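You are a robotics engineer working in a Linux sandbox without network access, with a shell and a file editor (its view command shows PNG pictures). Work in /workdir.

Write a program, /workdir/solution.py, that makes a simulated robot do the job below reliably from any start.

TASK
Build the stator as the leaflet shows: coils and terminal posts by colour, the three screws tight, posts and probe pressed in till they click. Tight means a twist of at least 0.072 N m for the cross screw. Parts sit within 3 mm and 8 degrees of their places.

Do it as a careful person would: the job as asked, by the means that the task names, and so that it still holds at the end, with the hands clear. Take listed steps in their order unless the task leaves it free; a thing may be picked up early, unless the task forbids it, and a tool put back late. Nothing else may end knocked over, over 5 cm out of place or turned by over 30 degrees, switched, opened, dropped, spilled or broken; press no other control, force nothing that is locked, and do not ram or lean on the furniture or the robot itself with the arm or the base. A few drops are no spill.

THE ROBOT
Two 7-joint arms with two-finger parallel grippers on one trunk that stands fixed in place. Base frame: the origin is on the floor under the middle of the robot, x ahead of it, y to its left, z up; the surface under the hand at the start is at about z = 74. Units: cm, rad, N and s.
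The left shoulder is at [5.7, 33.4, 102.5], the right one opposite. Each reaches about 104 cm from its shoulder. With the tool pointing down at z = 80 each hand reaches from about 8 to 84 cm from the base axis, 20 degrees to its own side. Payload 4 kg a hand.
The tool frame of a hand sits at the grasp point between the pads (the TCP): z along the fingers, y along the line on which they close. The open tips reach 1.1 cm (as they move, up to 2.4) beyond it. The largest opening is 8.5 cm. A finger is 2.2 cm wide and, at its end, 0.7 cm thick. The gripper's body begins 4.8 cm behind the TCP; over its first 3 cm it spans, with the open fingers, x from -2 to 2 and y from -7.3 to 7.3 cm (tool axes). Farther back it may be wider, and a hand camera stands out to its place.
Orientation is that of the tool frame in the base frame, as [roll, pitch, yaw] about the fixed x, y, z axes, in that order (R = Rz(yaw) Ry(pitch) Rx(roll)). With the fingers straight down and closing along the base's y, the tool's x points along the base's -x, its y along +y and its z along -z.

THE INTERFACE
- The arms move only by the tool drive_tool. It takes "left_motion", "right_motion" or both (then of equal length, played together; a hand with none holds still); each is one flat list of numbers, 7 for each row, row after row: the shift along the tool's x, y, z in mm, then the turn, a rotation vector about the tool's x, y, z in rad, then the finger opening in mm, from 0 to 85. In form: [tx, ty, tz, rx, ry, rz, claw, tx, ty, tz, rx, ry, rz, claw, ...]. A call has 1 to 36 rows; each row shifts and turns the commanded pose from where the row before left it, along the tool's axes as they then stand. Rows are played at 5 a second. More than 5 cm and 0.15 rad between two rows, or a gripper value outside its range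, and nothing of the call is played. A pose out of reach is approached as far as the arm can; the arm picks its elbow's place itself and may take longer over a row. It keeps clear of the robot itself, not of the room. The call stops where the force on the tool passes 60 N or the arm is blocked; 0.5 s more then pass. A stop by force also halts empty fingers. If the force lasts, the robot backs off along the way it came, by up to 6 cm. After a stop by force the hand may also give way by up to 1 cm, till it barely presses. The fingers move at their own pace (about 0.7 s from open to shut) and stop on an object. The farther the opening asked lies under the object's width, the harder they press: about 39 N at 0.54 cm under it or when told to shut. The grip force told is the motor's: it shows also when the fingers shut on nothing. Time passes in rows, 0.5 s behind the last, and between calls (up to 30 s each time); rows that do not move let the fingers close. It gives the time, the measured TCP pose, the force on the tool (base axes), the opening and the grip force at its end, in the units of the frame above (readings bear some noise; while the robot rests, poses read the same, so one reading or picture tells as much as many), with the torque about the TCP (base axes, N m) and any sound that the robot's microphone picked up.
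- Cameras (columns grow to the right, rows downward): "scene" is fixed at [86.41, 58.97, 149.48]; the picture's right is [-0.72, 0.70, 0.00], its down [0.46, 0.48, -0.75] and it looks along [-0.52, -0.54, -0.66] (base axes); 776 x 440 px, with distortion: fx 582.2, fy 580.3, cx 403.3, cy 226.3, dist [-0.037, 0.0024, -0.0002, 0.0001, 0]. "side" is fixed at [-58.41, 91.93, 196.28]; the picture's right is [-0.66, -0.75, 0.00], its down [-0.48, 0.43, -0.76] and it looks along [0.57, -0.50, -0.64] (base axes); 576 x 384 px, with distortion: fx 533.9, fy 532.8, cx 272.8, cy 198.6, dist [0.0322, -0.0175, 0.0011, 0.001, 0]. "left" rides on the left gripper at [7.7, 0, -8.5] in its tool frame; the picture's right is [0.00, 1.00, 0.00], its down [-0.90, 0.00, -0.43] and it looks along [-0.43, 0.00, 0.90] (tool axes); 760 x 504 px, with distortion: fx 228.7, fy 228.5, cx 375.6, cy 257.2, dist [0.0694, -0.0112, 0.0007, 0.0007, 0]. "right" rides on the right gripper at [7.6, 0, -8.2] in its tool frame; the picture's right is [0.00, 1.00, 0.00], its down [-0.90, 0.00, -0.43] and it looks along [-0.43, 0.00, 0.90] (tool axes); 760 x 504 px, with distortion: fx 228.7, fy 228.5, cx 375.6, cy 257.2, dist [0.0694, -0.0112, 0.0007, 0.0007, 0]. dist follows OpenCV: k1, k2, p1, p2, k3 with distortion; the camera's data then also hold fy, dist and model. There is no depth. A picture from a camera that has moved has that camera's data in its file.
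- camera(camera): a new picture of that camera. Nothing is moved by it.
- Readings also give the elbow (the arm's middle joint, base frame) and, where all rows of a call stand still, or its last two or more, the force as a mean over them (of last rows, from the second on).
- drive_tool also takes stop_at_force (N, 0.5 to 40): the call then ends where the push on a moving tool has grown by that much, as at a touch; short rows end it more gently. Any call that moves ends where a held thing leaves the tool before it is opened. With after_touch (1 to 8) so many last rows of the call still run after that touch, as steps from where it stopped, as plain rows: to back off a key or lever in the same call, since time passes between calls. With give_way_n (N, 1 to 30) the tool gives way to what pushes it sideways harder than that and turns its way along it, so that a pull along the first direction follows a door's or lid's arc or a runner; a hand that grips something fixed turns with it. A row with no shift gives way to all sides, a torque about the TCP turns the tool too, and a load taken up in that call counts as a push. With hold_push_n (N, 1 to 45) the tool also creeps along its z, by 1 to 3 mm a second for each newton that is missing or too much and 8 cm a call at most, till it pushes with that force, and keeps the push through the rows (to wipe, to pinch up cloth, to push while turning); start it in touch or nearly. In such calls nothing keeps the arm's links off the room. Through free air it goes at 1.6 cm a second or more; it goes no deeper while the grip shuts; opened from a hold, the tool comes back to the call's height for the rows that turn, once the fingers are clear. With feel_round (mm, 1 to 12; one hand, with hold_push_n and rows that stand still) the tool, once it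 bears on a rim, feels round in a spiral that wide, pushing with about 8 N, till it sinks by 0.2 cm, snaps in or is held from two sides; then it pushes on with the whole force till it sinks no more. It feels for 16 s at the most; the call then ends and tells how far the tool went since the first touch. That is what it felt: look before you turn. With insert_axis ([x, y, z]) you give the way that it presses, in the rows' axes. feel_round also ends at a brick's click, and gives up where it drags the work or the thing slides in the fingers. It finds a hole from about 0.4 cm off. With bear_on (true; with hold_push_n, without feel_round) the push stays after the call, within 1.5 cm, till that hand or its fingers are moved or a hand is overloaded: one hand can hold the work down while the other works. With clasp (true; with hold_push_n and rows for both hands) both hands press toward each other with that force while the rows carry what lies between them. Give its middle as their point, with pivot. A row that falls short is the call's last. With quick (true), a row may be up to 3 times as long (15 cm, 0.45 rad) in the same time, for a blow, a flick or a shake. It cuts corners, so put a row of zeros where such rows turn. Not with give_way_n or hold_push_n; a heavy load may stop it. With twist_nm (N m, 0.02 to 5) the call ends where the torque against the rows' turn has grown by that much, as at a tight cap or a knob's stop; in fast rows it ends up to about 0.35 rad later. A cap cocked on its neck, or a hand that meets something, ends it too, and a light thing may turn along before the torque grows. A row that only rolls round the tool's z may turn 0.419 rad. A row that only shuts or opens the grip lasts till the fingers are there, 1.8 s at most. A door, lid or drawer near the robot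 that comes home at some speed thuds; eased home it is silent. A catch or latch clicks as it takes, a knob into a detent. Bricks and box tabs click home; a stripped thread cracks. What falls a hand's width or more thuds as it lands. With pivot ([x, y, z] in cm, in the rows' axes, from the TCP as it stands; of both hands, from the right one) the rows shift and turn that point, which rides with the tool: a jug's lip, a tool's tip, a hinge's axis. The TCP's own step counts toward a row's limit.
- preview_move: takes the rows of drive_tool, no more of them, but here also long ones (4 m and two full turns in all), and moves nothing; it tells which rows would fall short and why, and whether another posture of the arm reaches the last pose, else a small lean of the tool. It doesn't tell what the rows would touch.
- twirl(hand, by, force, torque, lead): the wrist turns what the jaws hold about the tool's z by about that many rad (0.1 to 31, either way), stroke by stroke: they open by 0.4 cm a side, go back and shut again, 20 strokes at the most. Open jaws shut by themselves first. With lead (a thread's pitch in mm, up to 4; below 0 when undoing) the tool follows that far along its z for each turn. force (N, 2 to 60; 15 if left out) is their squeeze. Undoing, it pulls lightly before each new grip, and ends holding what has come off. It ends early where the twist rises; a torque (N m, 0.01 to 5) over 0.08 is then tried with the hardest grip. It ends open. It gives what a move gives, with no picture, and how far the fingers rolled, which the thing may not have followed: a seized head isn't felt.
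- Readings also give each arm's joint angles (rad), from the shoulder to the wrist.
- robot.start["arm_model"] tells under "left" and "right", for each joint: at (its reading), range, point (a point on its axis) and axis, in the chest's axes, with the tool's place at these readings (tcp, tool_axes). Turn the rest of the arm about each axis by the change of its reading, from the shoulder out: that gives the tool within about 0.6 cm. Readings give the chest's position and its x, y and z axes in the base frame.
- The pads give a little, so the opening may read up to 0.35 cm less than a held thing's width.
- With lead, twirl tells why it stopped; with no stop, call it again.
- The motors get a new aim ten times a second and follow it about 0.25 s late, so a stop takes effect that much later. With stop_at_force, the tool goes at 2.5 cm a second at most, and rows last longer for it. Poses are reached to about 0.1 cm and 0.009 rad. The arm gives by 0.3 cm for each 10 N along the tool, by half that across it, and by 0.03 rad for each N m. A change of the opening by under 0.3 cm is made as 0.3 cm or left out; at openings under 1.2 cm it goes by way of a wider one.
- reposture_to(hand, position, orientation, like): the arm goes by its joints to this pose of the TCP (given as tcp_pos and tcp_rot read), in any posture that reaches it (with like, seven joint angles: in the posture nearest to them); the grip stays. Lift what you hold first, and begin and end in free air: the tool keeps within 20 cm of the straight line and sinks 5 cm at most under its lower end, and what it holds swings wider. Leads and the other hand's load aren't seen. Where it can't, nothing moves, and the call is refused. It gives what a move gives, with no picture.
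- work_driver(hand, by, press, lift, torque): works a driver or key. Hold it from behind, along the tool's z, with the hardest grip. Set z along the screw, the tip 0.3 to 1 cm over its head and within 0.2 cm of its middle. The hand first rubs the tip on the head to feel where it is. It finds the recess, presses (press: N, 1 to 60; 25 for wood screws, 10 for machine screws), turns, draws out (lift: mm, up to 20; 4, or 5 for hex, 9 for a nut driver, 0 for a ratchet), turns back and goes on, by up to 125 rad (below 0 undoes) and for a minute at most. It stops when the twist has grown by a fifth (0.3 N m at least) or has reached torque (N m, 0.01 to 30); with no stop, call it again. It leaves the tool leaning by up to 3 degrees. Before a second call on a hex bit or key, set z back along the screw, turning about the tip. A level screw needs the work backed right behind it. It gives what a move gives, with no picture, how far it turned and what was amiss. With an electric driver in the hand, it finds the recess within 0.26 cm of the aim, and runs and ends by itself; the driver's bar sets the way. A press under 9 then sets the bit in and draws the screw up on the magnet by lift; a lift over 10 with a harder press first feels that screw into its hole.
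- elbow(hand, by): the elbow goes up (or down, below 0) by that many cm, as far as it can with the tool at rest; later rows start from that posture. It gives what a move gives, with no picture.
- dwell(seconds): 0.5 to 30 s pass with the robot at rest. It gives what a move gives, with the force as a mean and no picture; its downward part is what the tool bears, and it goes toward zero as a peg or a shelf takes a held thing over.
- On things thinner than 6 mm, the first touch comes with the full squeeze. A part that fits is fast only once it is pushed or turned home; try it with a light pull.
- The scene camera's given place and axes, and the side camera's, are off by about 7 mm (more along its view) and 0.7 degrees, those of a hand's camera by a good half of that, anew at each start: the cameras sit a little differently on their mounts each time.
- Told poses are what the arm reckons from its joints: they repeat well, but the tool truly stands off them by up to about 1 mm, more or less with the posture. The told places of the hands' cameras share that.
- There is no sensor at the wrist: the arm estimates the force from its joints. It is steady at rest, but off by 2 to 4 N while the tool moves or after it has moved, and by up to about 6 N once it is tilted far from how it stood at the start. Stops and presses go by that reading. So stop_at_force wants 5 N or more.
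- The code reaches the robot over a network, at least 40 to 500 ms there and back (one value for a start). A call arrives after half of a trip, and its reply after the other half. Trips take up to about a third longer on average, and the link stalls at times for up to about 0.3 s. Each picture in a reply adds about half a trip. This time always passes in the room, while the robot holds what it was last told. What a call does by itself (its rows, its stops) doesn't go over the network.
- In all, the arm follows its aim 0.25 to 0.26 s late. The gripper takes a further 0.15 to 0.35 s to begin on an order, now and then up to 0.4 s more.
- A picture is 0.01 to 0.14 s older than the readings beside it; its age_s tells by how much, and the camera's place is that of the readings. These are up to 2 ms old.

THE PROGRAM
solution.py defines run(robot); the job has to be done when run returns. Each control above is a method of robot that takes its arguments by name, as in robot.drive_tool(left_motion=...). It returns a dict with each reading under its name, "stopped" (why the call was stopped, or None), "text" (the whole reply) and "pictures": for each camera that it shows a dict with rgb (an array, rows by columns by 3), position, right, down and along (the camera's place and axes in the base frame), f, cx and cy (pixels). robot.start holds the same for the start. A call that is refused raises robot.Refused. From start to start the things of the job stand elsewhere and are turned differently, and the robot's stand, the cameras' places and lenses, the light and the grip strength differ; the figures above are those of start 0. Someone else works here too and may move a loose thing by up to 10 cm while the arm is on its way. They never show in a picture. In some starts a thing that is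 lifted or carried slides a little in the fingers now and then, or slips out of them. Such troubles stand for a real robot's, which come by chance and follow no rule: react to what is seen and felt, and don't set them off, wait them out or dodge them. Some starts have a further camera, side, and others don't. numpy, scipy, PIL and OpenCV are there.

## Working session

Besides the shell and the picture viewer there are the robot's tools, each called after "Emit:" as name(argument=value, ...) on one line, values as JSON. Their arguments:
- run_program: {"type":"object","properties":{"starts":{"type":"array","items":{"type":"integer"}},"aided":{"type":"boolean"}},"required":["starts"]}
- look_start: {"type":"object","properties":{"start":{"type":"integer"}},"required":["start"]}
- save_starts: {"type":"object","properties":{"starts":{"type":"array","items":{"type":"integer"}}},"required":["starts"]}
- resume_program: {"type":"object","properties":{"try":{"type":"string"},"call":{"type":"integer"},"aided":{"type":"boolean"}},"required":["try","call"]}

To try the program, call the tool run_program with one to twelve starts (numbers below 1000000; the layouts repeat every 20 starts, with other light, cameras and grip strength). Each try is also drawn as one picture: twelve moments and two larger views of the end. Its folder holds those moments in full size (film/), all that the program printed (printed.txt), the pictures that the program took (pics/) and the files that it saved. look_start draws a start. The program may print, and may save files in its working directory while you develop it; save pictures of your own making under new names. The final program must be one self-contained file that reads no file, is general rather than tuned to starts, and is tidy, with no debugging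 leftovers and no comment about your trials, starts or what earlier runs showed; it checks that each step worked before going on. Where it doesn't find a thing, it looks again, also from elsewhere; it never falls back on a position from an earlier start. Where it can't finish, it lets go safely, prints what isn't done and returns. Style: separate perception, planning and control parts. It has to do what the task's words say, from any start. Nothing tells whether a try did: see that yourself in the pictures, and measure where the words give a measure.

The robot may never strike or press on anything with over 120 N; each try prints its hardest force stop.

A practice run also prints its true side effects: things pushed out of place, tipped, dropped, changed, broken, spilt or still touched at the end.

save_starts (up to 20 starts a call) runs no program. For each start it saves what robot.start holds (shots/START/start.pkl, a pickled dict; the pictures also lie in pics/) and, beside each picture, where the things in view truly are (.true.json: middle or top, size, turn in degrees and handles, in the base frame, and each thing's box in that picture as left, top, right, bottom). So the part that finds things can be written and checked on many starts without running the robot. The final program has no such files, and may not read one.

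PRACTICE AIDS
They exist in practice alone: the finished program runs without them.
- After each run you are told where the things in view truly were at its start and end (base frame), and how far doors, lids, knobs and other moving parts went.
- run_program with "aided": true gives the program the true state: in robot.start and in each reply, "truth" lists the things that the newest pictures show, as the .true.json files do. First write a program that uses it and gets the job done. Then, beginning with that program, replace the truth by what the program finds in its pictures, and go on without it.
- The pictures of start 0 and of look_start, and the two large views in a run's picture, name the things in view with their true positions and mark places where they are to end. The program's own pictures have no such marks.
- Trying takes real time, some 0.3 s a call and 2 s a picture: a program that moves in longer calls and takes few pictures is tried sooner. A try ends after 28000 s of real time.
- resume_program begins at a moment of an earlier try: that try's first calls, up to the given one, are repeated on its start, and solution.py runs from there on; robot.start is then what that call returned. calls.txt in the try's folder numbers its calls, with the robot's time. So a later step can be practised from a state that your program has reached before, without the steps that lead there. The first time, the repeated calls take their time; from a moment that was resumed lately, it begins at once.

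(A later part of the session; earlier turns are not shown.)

```bash
cd /workdir; cat src/24_scene.py
```

```text
@dataclass(eq=False)
class Kind:
    """A sort of thing: how many there are, how it looks and what room it takes, in its own frame.

    Rest is its pose in the frame of its pattern, which lies on the bench. Balls cover it when carried.
    Toppled holds its other looks, for when it has fallen over.
    """
    name: str
    count: int
    pattern: Pattern
    outline: object
    solids: list
    balls: np.ndarray = None
    middle: tuple = (0, 0, 0)
    rest: np.ndarray = None
    peg: Peg = None
    toppled: tuple = ()

    @property
    def is_small(self):
        return self.peg is not None and self.peg is not DRIVER


def coil_kind(colour):
    fan = rad(np.linspace(-27, 27, 4))
    outline = np.r_[polar(COIL_OUTER + 0.05, fan), polar(COIL_INNER, fan[[3, 0]])]
    kind = Kind(colour + " coil", 2, coil_pattern(colour), coil_outline(colour),
                [solid(outline, 0, COIL_TOP), drum(polar(PIN_CIRCLE, 0), 0.15, 0, PIN_TOP)],
                np.array([(3.4, y, z, 1.5) for y in (-0.8, 0.8) for z in (1.2, 4.0)]), COIL_MIDDLE, np.eye(4))
    kind.toppled = [replace(kind, pattern=toppled_pattern(colour, down), outline=toppled_outline(colour),
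                            rest=toppled(down)) for down in rad([0, 119, 180, 241])]
    return kind


def ring_kind():
    solids = [drum(0, RING_OUTER, 0, RING_TOP)] + [drum(ear, 0.8, 0, RING_TOP) for ear in polar(EAR_CIRCLE, EARS)]
    solids += [drum(polar(SOCKET_CIRCLE, angle), 0.76, 0, SOCKET_TOP) for angle in SOCKETS.values()]
    return Kind("ring", 1, ring_pattern(), ring_outline, solids,
                np.c_[circle(5.8, 12, 0.9), np.full(12, 1.1)], rest=np.eye(4))


def peg_kind(peg, count=1, pattern=None, outline=None):
    balls = [(0, 0, z, radius) for low, high, radius, _ in peg.sections
             for z in np.linspace(low, high, int(high - low) // 2 + 3)[1:-1]]
    return Kind(peg.name, count, pattern or peg_pattern(peg), outline or peg_outline(peg),
                [drum(0, radius, low, high) for low, high, radius, _ in peg.sections],
                np.array(balls), peg.middle, lying(peg), peg)


HOUSING = Kind("housing", 1, housing_pattern(), housing_outline,
               [box((-PLATE_HALF, -PLATE_HALF, 0), (PLATE_HALF, PLATE_HALF, PLATE_TOP)), drum(0, 5.3, 0, RIM_TOP),
                drum(PROBE_HOLE, 0.8, 0, PROBE_HOLE[2])]
               + [drum(ear, 0.7, 0, PILLAR_TOP) for ear in polar(EAR_CIRCLE, EARS)], rest=np.eye(4))
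RACK = Kind("rack", 1, rack_pattern(), rack_outline,
            [box((-RACK_LENGTH / 2, -RACK_WIDTH / 2, 0), (RACK_LENGTH / 2, RACK_WIDTH / 2, RACK_TOP)),
             box((-13.9, -RACK_WIDTH / 2, 0), (13.9, RACK_WIDTH / 2, 0.6))], rest=np.eye(4))
LEAFLET = Kind("leaflet", 1, leaflet_pattern(), leaflet_outline,
               placed(turn(x=np.pi / 2), [solid([(-9.7, 0), (9.9, 0), (5.9, 26.8), (5.3, 26.8)], -21.1, 21.1)]))
COILS = {colour: coil_kind(colour) for colour in POCKETS}
RING = ring_kind()
SCREWS = peg_kind(SCREW, 3)
SCREWDRIVER = peg_kind(DRIVER, 1, driver_pattern(), driver_outline)
TERMINALS = {colour: peg_kind(peg) for colour, peg in POSTS.items()}
SENSOR = peg_kind(PROBE)
BIG_TO_SMALL = [HOUSING, RACK, RING, SCREWDRIVER, *COILS.values(), SENSOR, *TERMINALS.values(), SCREWS]


@dataclass(eq=False)
class Hole:
    """Where a peg goes: the place of its tip, in the frame of ring or housing, and how deep that lies."""
    kind: Kind
    tip: np.ndarray
    depth: float
    in_ring: bool = True


SCREW_HOLES = [Hole(SCREWS, polar(EAR_CIRCLE, angle, -0.3), RING_TOP + 0.3) for angle in EARS]
CLICK_HOLES = [Hole(TERMINALS[colour], polar(SOCKET_CIRCLE, angle, SOCKET_TOP - 0.9), 0.9)
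               for colour, angle in SOCKETS.items()] + [Hole(SENSOR, PROBE_HOLE - 2.4 * UP, 2.4, False)]


@dataclass(eq=False)
class Thing:
    """A thing that was seen: how well it matched, from how far and in how many views; and grasps tried in vain.

    Lead sums up by how much better it fitted close views than it would have the other way round.
    """
    kind: Kind
    pose: np.ndarray
    score: float = 1.0
    range: float = 0.0
    views: int = 1
    tried: tuple = ()
    lead: float = 0.0

    @property
    def middle(self):
        return apply(self.pose, self.kind.middle)

    @property
    def solids(self):
        return placed(self.pose, self.kind.solids)

    @property
    def stands(self):
        return self.pose[2, 2] > 0.8 and self.kind is not SCREWDRIVER

    @property
    def has_like_ends(self):
        return self.kind in TERMINALS.values() and not self.stands

    @property
    def defies_grip(self):
        return self.pose[2, 2] < -0.8 or len(self.tried) > 3


def settled(views, kind, pose):
    """Fits a thing that rests on the bench to views. Thin shafts, like ends and arcs need several beginnings."""
    pivot = shift(*apply(pose, kind.middle))
    poses, spreads = [pose], [0.4, 0.4, 0.04, 0, 0, 0.12]
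    if kind is SCREWDRIVER:
        poses = [about(apply(pose, 14 * UP), turn(z=yaw)) @ pose @ shift(z=slide)
                 for yaw in rad([-4, -2, 0, 2, 4]) for slide in (-0.7, 0, 0.6)]
    elif kind is LEAFLET:
        spreads = [0.4, 0.4, 0, 0, 0, 0.01]
    elif kind in TERMINALS.values():
        poses.append(about(pivot[:3, 3], turn(z=np.pi)) @ pose)
    elif kind in COILS.values():
        poses += [pose @ turn(z=yaw) for yaw in rad([-14, -7, 7, 14])]
    elif kind.middle is COIL_MIDDLE:
        poses = [about(apply(pose, (COIL_MIDDLE[0], 0, COIL_TOP / 2)), turn(z=yaw)) @ pose @ shift(z=slide)
                 for yaw in (0, np.pi) for slide in (-0.5, 0, 0.5)]
        spreads = [0.4, 0.4, 0.1, 0.04, 0.04, 0.12]
    return best_of(fit(views, kind.outline, first, spreads, pivot=pivot) for first in poses)


def weigh_ends(view, old, new):
    """The likelier of a lying post's two poses, with its lead, from a new sighting and all before at that place."""
    pivot = shift(*new.middle)
    ahead, behind = (fit([view], new.kind.outline, about(new.middle, turn(z=yaw)) @ new.pose,
                         [0.4, 0.4, 0.04, 0, 0, 0.12], pivot=pivot) for yaw in (0, np.pi))
    lead = ahead.share - behind.share
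    if distance(old.middle, new.middle) < 1:
        lead += old.lead * np.round(old.pose[:3, 2] @ new.pose[:3, 2])
    return (ahead if lead > 0 else behind).pose, abs(lead)


def matches(view, kind, floor, allowed, most, least):
    """Where a kind's pattern shows on a floor: how well each place agrees by colour, and the fit to its edges."""
    return [(match, settled([view], kind, pose @ kind.rest))
            for match, pose in search(view, kind.pattern, floor, allowed, most) if match > least]


def streaks(view, rack):
    """Where dim streaks as long as a screw show on the rack's top: frames there, with x along each."""
    lengths, top = np.arange(-11.9, 12, 0.1), rack[2, 3] + RACK_TOP
    spots = apply(rack, grid(lengths, np.arange(-1.4, 1.45, 0.1), RACK_TOP + 0.15)).reshape(len(lengths), -1, 3)
    pixels = view.project(spots)
    plain = (view.sees(spots, 0.3) & (np.linalg.norm(spots - view.eye, axis=-1) < 30)
             & (distance(view.on_plane(pixels, top)[..., None, :], apply(rack, RACK_HOLES)).min(-1) > 0.45)
             & (view.shows("bench", pixels) < 0.3))
    if plain.sum() < 300:
        return []
    grey = view.sample(view.image, pixels)[..., 1]
    dim = np.where(plain, 1 - grey / np.percentile(grey[plain], 70), 0)
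    count, patches = cv2.connectedComponents((cv2.GaussianBlur(dim, (0, 0), 1.2) > 0.09).astype(np.uint8))
    places = []
    for patch in (patches == k for k in range(1, count)):
        points, weights = spots[patch][:, :2], np.maximum(dim[patch], 1e-3)
        if 12 < weights.sum() < 130 and view.shows("steel", pixels[patch]).mean() > 0.6:
            squares, axes = np.linalg.eigh(np.cov(points.T, aweights=weights))
            if 0.31 < np.sqrt(squares[1]) < 0.8:
                places.append(upright(*np.average(points, 0, weights), top, np.arctan2(*axes[::-1, 1])))
    return places


def slanted_drivers(view):
    """Poses for the driver at all slants, with its collar and cap on two yellow patches that have dark between."""
    yellow = cv2.morphologyEx((view.material("yellow") * view.clear > 127).astype(np.uint8), cv2.MORPH_OPEN,
                              np.ones((7, 7)))
    collar, cap = (np.mean(section[:2]) for section in DRIVER.sections if section[3] == "yellow")
    for patches in itertools.permutations(cv2.connectedComponentsWithStats(yellow)[3][1:], 2):
        if view.shows("dark", np.linspace(*patches, 9)[3:6]).mean() > 0.7:
            first, last = unit(view.rays(patches))
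            for slant in rad(np.arange(-70, 71, 7)):
                axis = np.cos(slant) * unit(last - first) + np.sin(slant) * unit(last + first)
                depth = np.linalg.lstsq(np.c_[-first, last], (cap - collar) * axis, rcond=None)[0][0]
                yield along(axis, view.eye + depth * first - collar * axis)


def best_of(fits):
    return max(fits, key=lambda result: result.share)


def in_fingers(view, kind, pose):
    """Fits a held part, given and found in the tool frame. It may have slid or tipped between the pads."""
    grip, pose = view.tool @ shift(z=fingertip(view.gap) - 0.5), view.tool @ pose
    found = fit([view], kind.outline, pose, [0.12, 0.05, 0.05, 0.01, 0.02, 0.01], (3, 2, 1.5), grip)
    if found.share < 0.75:
        slides = ((0, 0, 0), (0.4, 0, 0), (-0.4, 0, 0), (0, 0.5, 0), (0, 1.0, 0), (0, 0, 0.15), (0, 0, -0.15))
        slid = best_of(fit([view], kind.outline, grip @ shift(x, 0, z) @ turn(y=tip) @ inverse(grip) @ pose,
                           [0.3, 0.04, 0.3, 0.015, 0.1, 0.015], (6, 4, 3, 2, 1.5), grip) for x, z, tip in slides)
        found = slid if slid.share > found.share + 0.12 else found
    return replace(found, pose=inverse(view.tool) @ found.pose)


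def bit_in_view(view, pose):
    """Fits the held driver's end, seen against the bench. It tips about the place where the pads hold it."""
    grip = view.tool @ shift(z=fingertip(view.gap) - 1.2)
    firsts = [grip @ turn(x, y) @ inverse(grip) @ view.tool @ pose
              for x in np.linspace(-0.075, 0.075, 7) for y in np.linspace(-0.12, 0.12, 9)]
    found = best_of(fit([view], bit_outline, first, [0, 0, 0, 0.03, 0.03, 0], (4, 3, 2, 1.5), grip) for first in firsts)
    return replace(found, pose=inverse(view.tool) @ found.pose)


def in_seat(view, kind, seat):
    """Fits a part that was let go at its seat; it may have stuck higher up."""
    return best_of(fit([view], kind.outline, raised(seat, height), [0.1, 0.1, 0.3, 0.02, 0.02, 0.03],
                       pivot=shift(*apply(seat, kind.middle))) for height in (0, 0.8, 1.6))


def calibrate_colours(views):
    """Sets a camera's white balance so that the bench, which fills most of these views, looks as usual."""
    colours = []
    for view in views:
        spots = grid(np.arange(32, 75), view.eye[1] + np.arange(-30, 31), BENCH)
        colours.append(view.sample(view.rgb, view.project(spots[view.sees(spots, 0.5)])))
    colours = np.concatenate(colours) + 1.0
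    gains = np.array(BENCH_COLOUR) / np.median(colours / colours[:, 1:2], 0)
    views[0].mount.gains = np.clip(gains, 0.65, 1.5).astype(np.float32)
    for view in views:
        view.maps.clear()


def calibrate_by_pads(views):
    """Finds where a hand's camera sits from where the finger pads show."""
    sightings = [(view, pads_outline(view.gap), lambda six, v=view: inverse(v.told @ step(six)) @ v.tool, False)
                 for view in views]
    tries = [refine(sightings, [0.6, 0.6, 1.0, 0, 0, 0], (8, 5, 3, 2, 1.5), (x, y, z, 0, 0, 0))
             for x, y, z in itertools.product((0, -0.45, 0.45), (-0.25, 0.25), (0, -1, 1))]
    views[0].mount.error = max(tries, key=lambda result: result[1])[0]


def calibrate_by_housing(views, housing):
    """Finds how a hand's camera sits and where the housing is, from views at several yaws. Its height is known."""
    mount, sightings = views[0].mount, []
    for view in views:
        def seen(numbers, view=view):
            return inverse(view.told @ step(numbers[:6]))

        sightings += [(view, housing_outline, lambda n, seen=seen: seen(n) @ housing @ step(n[6:]), True),
                      (view, pads_outline(view.gap), lambda n, seen=seen, v=view: seen(n) @ v.tool, False)]
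    spreads = [0.6, 0.6, 1.0, 0.01, 0.01, 0.01, 0.5, 0.5, 0.02, 0.003, 0.003, 0.05]
    numbers, share = refine(sightings, spreads, (6, 4, 3, 2, 2, 1.5, 1.5), np.r_[mount.error, np.zeros(6)])
    if share < 0.45:
        raise Setback("the housing doesn't look as it should")
    mount.error = numbers[:6]
    pose = housing @ step(numbers[6:])
    return upright(*pose[:3, 3], yaw_of(pose))


class Scene:
    """What is known of the bench: loose things, what is fitted into the housing, and marks that look like things.

    Strays are the kinds that have had to be searched for; they may lie in odd places.
    """

    CELLS = np.stack(np.meshgrid(np.arange(10.0, 105), np.arange(-85.0, 86), indexing="ij"), -1)

    def __init__(self):
        self.bench, self.surveyed = BENCH, False
        self.things, self.fitted, self.marks, self.strays = [], [], [], set()
        self.bare = np.zeros(self.CELLS.shape[:2], bool)

    def wanted(self, kind):
        """How many of a kind must still lie about."""
        return kind.count - sum(thing.kind is kind for thing in self.fitted)

    def loose(self, kind):
        """The likeliest things of a kind, as many as are wanted at most."""
        things = [thing for thing in self.things if thing.kind is kind]
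        return sorted(things, key=lambda thing: -thing.score - 0.04 * min(thing.views, 4))[:self.wanted(kind)]

    def missing(self):
        return [kind for kind in BIG_TO_SMALL if len(self.loose(kind)) < self.wanted(kind)]

    @property
    def housing(self):
        return self.loose(HOUSING)[0]

    @property
    def ring(self):
        """The fitted ring, or None."""
        return next((part for part in self.fitted if part.kind is RING), None)

    def seat(self, hole):
        """The pose of a peg in its hole."""
        return self.housing.pose @ (self.ring.pose if hole.in_ring else np.eye(4)) @ shift(*hole.tip)

    def seated(self):
        """The fitted parts, in the base frame."""
        return [Thing(part.kind, self.housing.pose @ part.pose) for part in self.fitted]

    def solids(self, without=None, kinds=(LEAFLET, *BIG_TO_SMALL)):
        """The room that things take; the fitted parts go with the housing."""
        things = [thing for kind in kinds for thing in self.loose(kind) if thing is not without]
        if any(thing.kind is HOUSING for thing in things):
            things += self.seated()
        return [planes for thing in things for planes in thing.solids]

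    def unseen(self):
        """Room to keep out of: at first all of the bench, later either side, where other work may stand."""
        sides = self.CELLS[0, self.bare.sum(0) > 15, 1]
        top = self.bench + LEAFLET_TOP[2]
< truncated lines 317-355 >
...pots + 0.3 * UP) > radius]

    def note_bench(self, view):
        spots = np.concatenate([self.CELLS, np.full(self.bare.shape + (1,), self.bench)], -1)
        self.bare |= view.sees(spots, 0.3) & (view.shows("bench", view.project(spots)) > 0.6)

    def find_leaflet(self, views):
        places = np.array(list(itertools.product(np.arange(50, 112, 2.0), np.arange(-36, 37, 3.0),
                                                 rad(np.arange(-42, 43, 7.0)))))
        scores = agreement(views, LEAFLET.pattern, places, self.bench)
        score, (x, y, yaw) = max((climb(views, LEAFLET.pattern, places[k], self.bench, 1.5)
                                  for k in np.argsort(-scores)[:6]), key=lambda pair: pair[0])
        if score > 0.5:
            pose = fit(views, leaflet_outline, upright(x, y, self.bench, yaw), [1, 1, 0, 0, 0, 0.05], (8, 5, 3, 2)).pose
            self.things = [thing for thing in self.things if thing.kind is not LEAFLET]
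            self.things.append(Thing(LEAFLET, pose, score))

    def sight(self, view, kind, centre=None, within=np.inf):
        """The things of a kind that a view shows on the bench, but not on or behind bigger things."""
        bigger = BIG_TO_SMALL[:BIG_TO_SMALL.index(kind)] + [LEAFLET]
        if not kind.is_small:
            bigger = [other for other in bigger if other is not RACK]
        others = self.solids(kinds=bigger) if kind is not HOUSING else []

        def allowed(spots, slack=0.5 if kind is SCREWS else 0.15):
            near = np.flatnonzero((distance(spots, view.eye) < 1.5 * (view.eye[2] - self.bench))
                                  & (distance(spots, spots if centre is None else centre) < within))
            near = near[(self.on_bench(spots[near], 2 + kind.pattern.size / 2) > 0.3) & (self.inland(spots[near]) > 1)]
            return near[~crosses(others, view.eye, spots[near], slack)]

        def over_plate(spots):
            near = np.flatnonzero(distance(spots, self.housing.middle) < 16)
            return near[~crosses(others, view.eye, spots[near], 0.1)]

        found = matches(view, kind, self.bench, allowed, 2 * self.wanted(kind) + 1, 0.28)
        if kind is SCREWDRIVER and self.surveyed:
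            found += matches(view, kind, self.bench + PLATE_TOP, over_plate, 1, 0.62)
        things = [Thing(kind, fitted.pose, (match + fitted.share) / 2) for match, fitted in found]
        things += [Thing(kind, fitted.pose, match * (0.15 + fitted.share)) for guise in kind.toppled if self.surveyed
                   for match, fitted in matches(view, guise, self.bench, allowed, 2, 0.6)]
        things = [thing for thing in things if thing.score > (0.7 if kind is SCREWS else 0.54)]
        if kind is SCREWS and self.surveyed:
            for odd in self.screws_by_walls(view, allowed) + self.upended_screws(view, allowed):
                things += [odd] * all(distance(odd.middle, thing.middle) > 1.6 for thing in things)
        perched = []
        if kind.peg and kind in self.strays:
            perched = self.propped_driver(view) if kind is SCREWDRIVER else self.on_rack(view, kind)
        things = [thing for thing in things + perched if room_from(others, thing.middle) > 0.1
                  and not any(mark.kind is kind and distance(mark.middle, thing.middle) < 0.7 for mark in self.marks)]
        if kind is SCREWS and things:
            shafts = self.shafts(view)
            things = [thing for thing in things if not any(self.lines_up(view, thing.middle, line) for line in shafts)]
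        if kind.is_small and self.loose(RACK):
            things += [thing for thing in self.in_rack(view, kind)
                       if all(distance(thing.middle, other.middle) > 0.4 + kind.peg.length / 2 for other in perched)]
        for thing in things:
            thing.range = np.linalg.norm(thing.middle - view.eye)
        return [thing for thing in things if centre is None or distance(thing.middle, centre) < within]

    def screws_by_walls(self, view, allowed):
        """Screws that lie against housing, rack or leaflet, with bare bench on one side only."""
        walls = [planes for kind in (HOUSING, RACK, LEAFLET) for thing in self.loose(kind) for planes in thing.solids]
        walled = view.against(walls)

        def beside(spots):
            near = allowed(spots, 0.05)
            return near[(room_from(walls, spots[near]) < 1.5) & (np.linalg.norm(spots[near] - view.eye, axis=1) < 33)]

        def stands_out(pose):
            around = [[(x, side * y, 0.3) for x, y in ((-1.7, 0.15), (1.7, 0.15), (0, 0.9))] for side in (-1, 1)]
            return view.shows("bench", view.project(apply(pose, around))).min(1).max() > 0.5

        fits = [settled([walled], SCREWS, pose @ SCREWS.rest)
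                for match, pose in search(walled, SCREWS.pattern, self.bench, beside, 2)
                if match > 0.84 and stands_out(pose)]
        return [Thing(SCREWS, found.pose, 0.4 + 0.4 * found.share) for found in fits if found.share > 0.5]

    def upended_screws(self, view, allowed):
        return [Thing(SCREWS, pose @ shift(z=SCREW.length) @ turn(x=np.pi), 0.7 * match)
                for match, pose in search(view, upended_pattern(), self.bench, allowed, 5) if match > 0.94]

    def shafts(self, view):
        """Points along the steel shafts of driver and probe, which look much like screws and may have been moved."""
        pegs = self.loose(SCREWDRIVER)
        for kind in (SCREWDRIVER, SENSOR) if self.surveyed else ():
            pegs += [peg for peg in self.sight(view, kind) if peg.score > 0.7]
        return [apply(peg.pose, np.arange(-1, peg.kind.peg.length / 2 + 0.8, 0.5)[:, None] * UP) for peg in pegs]

    @staticmethod
    def lines_up(view, point, others):
        """Whether a view shows a point next to one of some others."""
        return distance(view.on_plane(view.project(others), point[2]), point).min() < 1.2

    def on_rack(self, view, kind):
        """The pegs of a kind that lie on top of the rack."""
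        if not self.loose(RACK):
            return []
        rack = self.loose(RACK)[0]
        if kind is SCREWS:
            found = settled([view], RACK, rack.pose)
            others = self.solids(kinds=(SCREWDRIVER, SENSOR, *TERMINALS.values(), *COILS.values()))
            return [Thing(kind, place @ kind.rest, 0.72) for place in streaks(view.behind(others), found.pose)
                    if found.share > 0.5 and room_from(others, place[:3, 3] + 0.5 * UP) > 0.9]
        found = matches(view.against(rack.solids), kind, rack.pose[2, 3] + RACK_TOP,
                        lambda spots: room_from(rack.solids, spots - 1.5 * UP) < 1.5, 1, 0.7)
        return [Thing(kind, fitted.pose, (match + fitted.share) / 2) for match, fitted in found if fitted.share > 0.55
                and room_from(rack.solids, apply(fitted.pose, kind.middle) - 1.5 * UP) < 0.3]

    def propped_driver(self, view):
        """The driver, if it leans on something or lies on top of it."""
        props = self.solids(kinds=(HOUSING, RACK, LEAFLET))

        def is_borne(pose, slack):
            balls = place_balls(pose, SCREWDRIVER.balls)[0]
            return (balls[:, 2].min() > self.bench - slack
                    and (room_from(props, balls[:, :3]) - balls[:, 3]).min() < slack)

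        fits = [fit([view], driver_outline, pose, [1, 1, 1, 0.1, 0.1, 0], (6, 4, 3, 2, 1.5), pose @ shift(z=14))
                for pose in [*slanted_drivers(view), *(known.pose for known in self.loose(SCREWDRIVER))]
                if is_borne(pose, 2.5)]
        things = [Thing(SCREWDRIVER, found.pose, 0.35 + 0.65 * found.share) for found in fits
                  if found.share > 0.53 and found is best_of(fits) and is_borne(found.pose, 1.2)]
        return [thing for thing in things if self.is_perched(thing)]

    def is_perched(self, thing):
        """Whether a peg lies on top of the rack, or the driver has an end up in the air."""
        if thing.kind is SCREWDRIVER:
            return apply(thing.pose, [0 * UP, DRIVER.length * UP])[:, 2].max() > self.bench + 3.3
        return thing.kind.is_small and not thing.stands and thing.middle[2] > self.bench + RACK_TOP

    def in_rack(self, view, kind):
        """The pegs of a kind that stand in the rack. A screw shows by hiding its hole."""
        holes = apply(self.loose(RACK)[0].pose, RACK_HOLES)
        ways = holes - view.eye
        seen = view.sees(holes, 0.5) & (np.linalg.norm(ways, axis=1) < np.minimum(50, -1.4 * ways[:, 2]))
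        if kind is SCREWS:
            seen &= ~crosses(self.solids(kinds=(SENSOR, *TERMINALS.values())), view.eye, holes, 0.4)
            grey = view.image.min(2)
            dots = view.sample(grey, view.project(holes[:, None] + grid(*[np.linspace(-0.2, 0.2, 5)] * 2, 0)))
            white = np.median(view.sample(grey, view.project(holes[:, None] + circle(1.1, 8, 0))), 1)
            depth = (1 - dots.min(1) / white) * np.linalg.norm(ways, axis=1)
            seen &= white > 140
            usual = np.percentile(depth[seen], 65) if seen.sum() >= 3 else 0
            scores = 0.9 - 0.55 * depth / usual if usual > 6 else np.zeros(len(holes))
        else:
            low, high, radius, colour = max(kind.peg.sections, key=lambda section: section[1] - section[0]
                                            if section[3] != "steel" else 0)
            body = np.concatenate([circle(0.8 * radius, 8, RACK_FLOOR - RACK_TOP + z)
                                   for z in np.linspace(low, high, 5)[1:-1]])
            share = {name: view.shows(name, view.project(holes[:, None] + body)).mean(1)
                     for name in (colour, "red", "blue")}
            scores = 0.9 * ramp(share[colour], 0, 0.3)
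            if colour == "yellow":
                scores *= ramp(share["red"] + share["blue"], 0.15, 0.05)
        return [Thing(kind, shift(*hole[:2], self.bench + RACK_FLOOR), score)
                for hole, score in zip(holes[seen], scores[seen]) if score > 0.55]

    def merge(self, new):
        """Adds a sighting; of two at one place, the nearer and better one counts."""
        for old in self.things:
            if old.kind is new.kind and distance(old.middle, new.middle) < 0.5 + 0.6 * new.kind.pattern.size:
                old.views += 1
                if new.score - 0.004 * new.range > old.score - 0.004 * old.range and not old.lead:
                    old.pose, old.score, old.range = new.pose, new.score, new.range
                return
        self.things.append(new)

    def take_out(self, thing):
        """Forgets a thing that has been taken up. With the last of a kind go all that only looked like it."""
        last = self.wanted(thing.kind) == 1
        self.things = [other for other in self.things if other is not thing and not (last and other.kind is thing.kind)]

    def take_in(self, views, kinds):
        """Looks for kinds of things in views."""
        for view in views:
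            self.note_bench(view)
        for kind in (kind for kind in BIG_TO_SMALL if kind in kinds and self.wanted(kind)):
            for view in views:
                for thing in self.sight(view, kind):
                    self.merge(thing)
            if kind in (HOUSING, RACK):
                for thing in self.loose(kind):
                    thing.pose = fit(views, kind.outline, thing.pose, [0.5, 0.5, 0, 0, 0, 0.05], (4, 3, 2)).pose

    def check(self, view, thing):
        """Finds a thing again in a close view; it may have been moved. Forgets it if it isn't there."""
        for other in self.loose(RACK) + self.loose(SCREWDRIVER) + self.loose(LEAFLET):
            if other is not thing and room_from(other.solids, thing.middle) < 6:
                found = settled([view], other.kind, other.pose)
                other.pose = found.pose if found.share > 0.5 else other.pose
        rivals = [other.middle for other in self.loose(thing.kind) if other is not thing]
        found = [new for new in self.sight(view, thing.kind, thing.middle, 15)
                 if all(distance(new.middle, rival) > 1.5 for rival in rivals)]
        if not found:
            self.things.remove(thing)
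            return False
        best = max(found, key=lambda new: new.score - 0.01 * distance(new.middle, thing.middle))
        if best.has_like_ends:
            best.pose, thing.lead = weigh_ends(view, thing, best)
        thing.pose, thing.score, thing.range, thing.views = best.pose, best.score, best.range, 4
        self.things = [other for other in self.things if other is thing or other.kind is not thing.kind
                       or distance(other.middle, thing.middle) > 1.5]
        return True

    def check_housing(self, view):
        """Corrects the poses of housing and ring by a close view. Tells whether the housing is where it was."""
        before = self.housing.pose
        found = there = self.fit_stator(view, before)
        if there.share < 0.45:
            places = search(view, self.stator_pattern(), self.bench,
                            lambda spots: distance(spots, before[:3, 3]) < 25, 3)
            found = best_of([there] + [self.fit_stator(view, pose) for _, pose in places])
        if found.share > 0.45:
            self.housing.pose = found.pose
            if self.ring:
                ring = fit([view.behind(self.hiding())], ring_outline, found.pose @ self.ring.pose,
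                           [0.1, 0.1, 0, 0, 0, 0.02], (3, 2, 1.5))
                self.ring.pose = inverse(found.pose) @ ring.pose if ring.share > 0.5 else self.ring.pose
        return there.share > 0.3 and np.less(apart(before, self.housing.pose), (1.0, 0.15)).all()

    def stator_pattern(self):
        """The looks of the housing as far as it is built: empty, with the coils' caps, or under the ring."""
        if not self.fitted:
            return HOUSING.pattern
        if self.ring:
            return replace(RING.pattern, anchors=apply(self.ring.pose, RING.pattern.anchors),
                           marks=RING.pattern.placed(self.ring.pose))
        caps = [mark for coil in self.fitted for mark in coil.kind.pattern.placed(coil.pose)[:3]]
        anchors = np.concatenate([apply(coil.pose, coil.kind.pattern.anchors) for coil in self.fitted[:2]])
        return Pattern(self.fitted[0].kind.pattern.anchor, anchors, caps + HOUSING.pattern.marks[:5], 72)

    def hiding(self):
        """The solids of the fitted parts that hide some of housing and ring."""
        return [planes for part in self.seated() if part.kind is not RING for planes in part.solids]

    def fit_stator(self, view, pose):
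        """Fits the housing, as far as it is built."""
        def with_ring(eye):
            ring = self.ring.pose
            return joined([plate_outline(eye), ring_outline(apply(inverse(ring), eye)).moved(ring)])

        hiding = placed(pose @ inverse(self.housing.pose), self.hiding())
        return fit([view.behind(hiding)], with_ring if self.ring else housing_outline, pose,
                   [0.3, 0.3, 0.06, 0, 0, 0.03])
```

```bash
cd /workdir; sed -n 312,358p src/24_scene.py; cat src/42_lookout.py; cat dev/t70.py; cat dev/lib.py
```

```text
    def unseen(self):
        """Room to keep out of: at first all of the bench, later either side, where other work may stand."""
        sides = self.CELLS[0, self.bare.sum(0) > 15, 1]
        top = self.bench + LEAFLET_TOP[2]
        if not len(sides):
            return [box((20, -200, 0), (200, 200, top))]
        return [box((20, -200, 0), (200, sides.min() - 12, top)), box((20, sides.max() + 12, 0), (200, 200, top))]

    def on_bench(self, spots, radius):
        """The share of bare bench around each spot."""
        cells = np.round(np.asarray(spots)[..., None, :2] + circle(radius, 12, 0)[:, :2] - self.CELLS[0, 0])
        inside = ((cells >= 0) & (cells < self.bare.shape)).all(-1)
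        cells = np.clip(cells, 0, np.array(self.bare.shape) - 1).astype(int)
        return (self.bare[cells[..., 0], cells[..., 1]] & inside).mean(-1)

    def inland(self, spots):
        """How far spots lie from the edge of the bench, which is the biggest bare patch."""
        patches = cv2.connectedComponents(cv2.erode(self.bare.astype(np.uint8), np.ones((3, 3))))[1]
        cells = self.CELLS[patches == np.bincount(patches[patches > 0], minlength=1).argmax()]
        return 1 - room_from([solid(cv2.convexHull(cells.astype(np.float32))[:, 0], 0, 1000)], spots)

    def risk(self, spots):
        """How bad it would be to drop a thing from each spot: high up, or near the edge, housing, rack or leaflet."""
        height, floor = spots[:, 2] - self.bench, spots * [1, 1, 0] + (self.bench + 0.1) * UP
        bounce = ramp(height, 5.5, 12)
        spread = 12 + 18 * bounce
        return (0.02 * height + 0.5 * bounce + 7 * ramp(self.inland(spots) / spread, 1, 0) ** 2
                + (0.3 + 1.4 * bounce) * ramp(distance(spots, self.housing.middle), 17, 7)
                + 0.6 * ramp(room_from(self.solids(kinds=[RACK]), floor), 6, 2)
                + 0.9 * ramp(room_from(self.solids(kinds=[LEAFLET]), floor) / spread, 0.9, 0))

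    def has_room(self, kind, poses):
        """Whether a thing would lie well on the bench and clear of all others, in each pose."""
        balls = place_balls(poses, kind.balls)
        return ((room_from(self.solids(), balls[..., :3]) > balls[..., 3] + 2)
                & (self.on_bench(balls[..., :3], 4) > 0.7)).all(1)

    def free_spots(self, radius):
        """Places on the bench with bare room around them."""
        spots = self.CELLS[::2, ::2][self.bare[::2, ::2]]
        spots = np.c_[spots, np.full(len(spots), self.bench)]
        spots = spots[(self.on_bench(spots, radius + 1) > 0.8) & (self.on_bench(spots, radius / 2) > 0.8)]
        return spots[room_from(self.solids(), spots + 0.3 * UP) > radius]

    def note_bench(self, view):
        spots = np.concatenate([self.CELLS, np.full(self.bare.shape + (1,), self.bench)], -1)


SURVEY = ((38, 12), (62, 12), (62, 42), (36, 45))


class Lookout:
    """Takes the hands' cameras to where things can be seen."""

    def __init__(self, mover):
        self.mover, self.rig, self.scene = mover, mover.rig, mover.scene
        self.hint, self.visits, self.inspections, self.deadline = None, Counter(), 0, np.inf

    def survey(self):
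        """Looks over the bench with both hands' cameras and calibrates them."""
        views = []
        for arm in self.rig.arms:
            arm.glide(raised(arm.pose, max(105 - arm.pose[2, 3], 0)), claw=2.0)
        for arm, side in zip(self.rig.arms, (1, -1)):
            for x, y in SURVEY:
                self.mover.send(arm, shift(x, side * y, 105) @ frame(DOWN))
                views.append(arm.look())
            calibrate_colours(views[-4:])
            calibrate_by_pads(views[-4::2])
        self.scene.things.clear()
        self.scene.find_leaflet(views)
        self.scene.take_in(views, BIG_TO_SMALL)
        housing, levels = self.find(HOUSING)[0], []
        for arm in self.rig.arms[::-1]:
            levels.append(self.feel_bench(arm))
            stances = viewpoints(arm, self.mover.planner(arm), housing.middle + 4 * UP, 12)
            close = [self.view_from(stance) for stance in views_all_round(stances, arm.joints[6])]
            housing.pose = calibrate_by_housing(close, raised(housing.pose, levels[-1] - housing.pose[2, 3]))
            note("calibrated", arm.name, arm.mount.error, housing.pose[:3, 3], np.degrees(yaw_of(housing.pose)), len(close))
        self.scene.bench, self.scene.surveyed = np.mean(levels), True
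        self.scene.find_leaflet(views)

    def feel_bench(self, arm):
        """The height at which an arm's fingertips meet the bench."""
        tip, housing = fingertip(arm.gap) * UP, self.scene.housing.middle
        for spot in self.mover.over_bare_bench(arm, tip, CARRY, lambda spots: distance(spots, housing)
                                               + 0.3 * distance(spots, arm.kinematics.shoulder)):
            height = arm.touch(shift(*spot - apply(arm.pose, tip)) @ arm.pose, 1.0, -1.2)
            note("bench", arm.name, spot, round(height, 2), arm.gap)
            arm.rise(HOVER)
            if abs(height) < 0.7:
                return spot[2] + height
        raise Setback("the bench can't be felt")

    def view_from(self, stance):
        self.mover.go_over(stance, 0)
        return stance.arm.look()

    def look_at(self, target, depth, side=None):
        """A view down on a point, if possible from one of three sides, else from the handiest."""
        stances = [replace(stance, cost=stance.cost + 10 * (side not in (None, k // 4))) for arm in self.rig.arms
                   for k, stance in enumerate(viewpoints(arm, self.mover.planner(arm), target, depth))]
        return self.view_from(self.mover.handiest(stances))

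    def search(self, kind, looks, enough):
        """Looks about the bench, beginning near the hint, until there is enough of a kind."""
        spots = grid(np.arange(26, 90, 14), np.arange(-70, 71, 14), self.scene.bench)
        spots = spots[self.scene.on_bench(spots, 6) > 0.3]
        hint = spots.mean(0) if self.hint is None else self.hint
        for _ in range(looks):
            if enough():
                return
            spot = min(spots, key=lambda spot: distance(spot, hint) + 45 * self.visits[tuple(spot)])
            self.visits[tuple(spot)] += 1
            self.scene.strays.add(kind)
            try:
                view = self.look_at(spot, 18, sum(self.visits.values()) % 3)
            except Setback:
                continue
            self.scene.take_in([view], [kind, *self.scene.missing()])
            note("searched", kind.name, spot, [(t.middle, round(t.score, 2)) for t in self.scene.loose(kind)])

    def find(self, kind):
        """The things of a kind that lie about; at least one."""
        self.search(kind, 80, lambda: self.scene.loose(kind) or self.rig.clock > self.deadline)
        if not self.scene.loose(kind) or self.rig.clock > self.deadline:
            raise Missing(f"no {kind.name} is to be had")
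        return self.scene.loose(kind)

    def find_head(self, kind):
        """Finds pegs, and looks at a lying post until it is plain which of its ends is the head."""
        for _ in range(5):
            peg = self.find(kind)[0]
            if not peg.has_like_ends or peg.lead > 0.1:
                break
            self.inspect(peg)
            note("lead", peg.lead, peg.pose[:3, 2])
        return self.find(kind)

    def follow(self, thing):
        """Looks for a thing that has got away."""
        self.hint, self.visits = thing.middle, Counter()
        others = self.scene.loose(thing.kind)[:self.scene.wanted(thing.kind) - 1]
        self.scene.things = [other for other in self.scene.things if other.kind is not thing.kind] + others
        self.search(thing.kind, 8, lambda: thing.kind not in self.scene.missing())

    def confirm(self, view, thing):
        """Finds a thing again in a close view, or else notes where it was expected. Missing things may be there too."""
        found = self.scene.check(view, thing)
        self.scene.take_in([view], self.scene.missing())
        if not found:
            self.hint = thing.middle
        return found

    def inspect(self, thing):
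        """Takes a close look at a thing, from another side each time. Tells whether it is there."""
        self.inspections += 1
        return self.confirm(self.look_at(thing.middle, 12, self.inspections % 3), thing)

    def review_housing(self):
        """Looks at the housing from above, and again until it is where it is thought to be."""
        for depth in (16, 24, 14):
            if self.scene.check_housing(self.look_at(self.scene.housing.middle + 4 * UP, depth)):
                break

    def check_load(self, arm, view):
        """Sees how a coil or the ring sits in the fingers."""
        kind = arm.load.kind
        found = in_fingers(view, kind, arm.load.pose)
        note("in hand", kind.name, round(found.share, 2), apply(found.pose, kind.middle) - arm.load.middle, rotation_between(arm.load.pose, found.pose) * 57.3)
        if found.share < 0.35:
            raise Setback(f"the {kind.name} sits badly in the fingers")
        arm.load.pose = found.pose
        note_truth(self.rig, arm.held)

    def check_housing(self, arm, view):
        """Checks the housing's place in a view past an arm's load. If it isn't there, the arm looks from higher up."""
        if not self.scene.check_housing(view.behind(arm.held.solids)):
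            arm.rise(HOVER)
            self.scene.check_housing(arm.look().behind(arm.held.solids))
            raise Setback("the housing has been moved")
        note("housing", self.scene.housing.middle, self.scene.ring and self.scene.ring.pose[:2, 3])

    def check_seat(self, arm, kind, seat):
        """Looks at a part just let go at its seat. Gives None if it lies there, else the pose that it has."""
        for side in (None, 0, 1, 2):
            try:
                view = arm.look() if side is None else self.look_at(self.scene.housing.middle + 5 * UP, 10, side)
            except Setback:
                continue
            self.scene.check_housing(view.behind(placed(self.scene.housing.pose @ seat, kind.solids)))
            pose = self.scene.housing.pose @ seat
            found = in_seat(view, kind, pose)
            off = inverse(pose) @ found.pose
            note("seated", round(found.share, 2), apply(off, kind.middle) - kind.middle, rotation_between(pose, found.pose) * 57.3)
            note_truth(self.rig, Thing(kind, pose))
            if found.share > 0.5:
                height, tilt = apply(off, kind.middle)[2] - kind.middle[2], angle_between(off[:3, 2], UP)
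                slack = 1 if kind is RING else 2
                return None if height < 0.45 * slack and tilt < 0.06 * slack else found.pose
        raise Lost(Thing(kind, self.scene.housing.pose @ seat))
from fake import *
import sys
def job_from(n,cp):
    job=Job(FakeRobot(n%20)); st=ld(cp); sc=job.scene
    T=lambda d: d and Thing(**{**d,'kind':KINDS[d['kind']]})
    sc.things,sc.fitted=[[T(d) for d in st[k]] for k in ('things','fitted')]
    sc.bare=np.unpackbits(st['bare'])[:sc.bare.size].reshape(sc.bare.shape).astype(bool); sc.bench=st['bench']; sc.surveyed=True
    job.handler.homes={KINDS[k]:v for k,v in st['homes'].items()}
    return job
if __name__=='__main__':
    job=job_from(50,'/workdir/runs/043_start50/cp_555.pkl'); sc=job.scene
    home=job.handler.homes[SCREWDRIVER]; d=sc.loose(SCREWDRIVER)[0]
    print(home, d.pose)
    for t in sc.things: print(t.kind.name,t.middle)
    plan=job.handler.plan_transfer([d],[home]); print(plan.arm.name,plan.cost,plan.grasp)
    pl=job.mover.planner(plan.arm,d)
    for g in (2.52,3.0,3.22,3.52,4.02):
        print(g,pl.hand_room(home@plan.grasp.tool,g))
import glob,pickle,json,sys,time
sys.path.insert(0,'/workdir/dev')
for _f in sorted(glob.glob('/workdir/src/*.py')): exec(compile(open(_f).read(),_f,'exec'),globals())
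from PIL import Image
from mont import mont
np.set_printoptions(precision=3,suppress=True,linewidth=170)
def ld(f): return pickle.load(open(f,'rb'))
def start_view(s,n):
    st=ld(f'/workdir/shots/{s}/start.pkl')
    tool=frame(Rotation.from_euler('xyz',st[n+'_tcp_rot']).as_matrix(),st[n+'_tcp_pos'])
    return View(st['pictures'][n],tool,st[n+'_finger_gap'],Mount())
def start_truth(s):
    seen={}
    for f in sorted(glob.glob(f'/workdir/shots/{s}/pics/*.true.json')):
        for t in json.load(open(f))['things']: seen[(t['name'],tuple(t['centre']))]=t
    return list(seen.values())
def old_view(f,mount):
    d=ld(f); return View(d['pic'],frame(d['R'],d['p']),d['gap'],mount)
def overlay(view,points,size=500,pad=10,window=None,colours=None,r=1.2):
    """points: list of arrays of world points"""
    uvs=[view.project(p) for p in points]
    if window is None:
        al=np.concatenate(uvs); lo=al.min(0)-pad;hi=al.max(0)+pad
    else: lo,hi=np.array(window[:2],float),np.array(window[2:],float)
    s=size/max(hi-lo); wh=np.ceil((hi-lo)*s).astype(int) if window is not None else (size,size)
    if window is None: lo=(lo+hi)/2-size/s/2
    im=cv2.warpAffine(np.clip(view.image,0,255).astype(np.uint8),np.array([[s,0,-lo[0]*s],[0,s,-lo[1]*s]]),tuple(map(int,wh)),flags=cv2.INTER_CUBIC)
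    cols=colours or [(255,0,255),(0,255,255),(255,128,0),(0,0,0),(255,255,255),(255,0,0),(0,0,255)]
    for k,uv in enumerate(uvs):
        for p in (uv-lo)*s:
            if np.abs(p).max()<5000: cv2.circle(im,(int(p[0]*16),int(p[1]*16)),int(r*16),cols[k%len(cols)],-1,cv2.LINE_AA,4)
    return Image.fromarray(im)
def outline_points(view,outline,pose):
    e=outline(apply(inverse(pose),view.eye));p=apply(pose,e.points);return p[view.sees(p)]
def pattern_points(pattern,pose): return [apply(pose,p) for _,p in pattern.marks]
def run_dir(n): return sorted(glob.glob(f'/workdir/runs/{n:03d}_*'))[0] if isinstance(n,int) else n
def saved_view(run,k,error=None):
    d=ld(f'{run_dir(run)}/v{k:03d}.pkl');pic=dict(d['pic']);pic['rgb']=cv2.imdecode(pic['rgb'],1)
    m=Mount();m.gains=d.get('gains',m.gains);m.error=d['error'] if error is None else np.array(error,float)
    v=View(pic,*d["hands"][0],m).behind(placed(d["hands"][1][0],hand_solids(d["hands"][1][1])));v.hands=d["hands"];v.truth=d['truth'];v.arm=d['arm'];return v
def crop(v,window=(230,120,530,380),size=450): return overlay(v,[],size,window=window)
SURVEYS={int(d.split('start')[1]):d for d in glob.glob('/workdir/runs/02[01]_start*')}
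SURVEYS.update({7:'/workdir/runs/023_start7',14:'/workdir/runs/023_start14'})
def survey(s,calibrated=True):
    vs=[saved_view(SURVEYS[s],k) for k in range(1,9)]
    for g in (vs[:4],vs[4:]):
        m=Mount()
        for v in g: v.mount=m
        if calibrated:
            calibrate_colours(g);calibrate_by_pads(g[::2])
    return vs
def all_truth(vs):
    return list({(t['name'],tuple(t['centre'])):t for v in vs for t in v.truth}.values())
def scatter(groups,title,size=330,lim=(0,1,0,1)):
    im=np.full((size,size,3),255,np.uint8)
    for t in np.linspace(0,1,11):
        cv2.line(im,(int(t*(size-1)),0),(int(t*(size-1)),size),(225,225,225));cv2.line(im,(0,int(t*(size-1))),(size,int(t*(size-1))),(225,225,225))
    for pts,c in groups:
        for x,y in pts: cv2.circle(im,(int((x-lim[0])/(lim[1]-lim[0])*(size-1)),int((1-(y-lim[2])/(lim[3]-lim[2]))*(size-1))),2,c,-1)
    cv2.putText(im,title,(5,15),0,.5,(0,0,0));cv2.rectangle(im,(0,0),(size-1,size-1),(0,0,0));return Image.fromarray(im)
```

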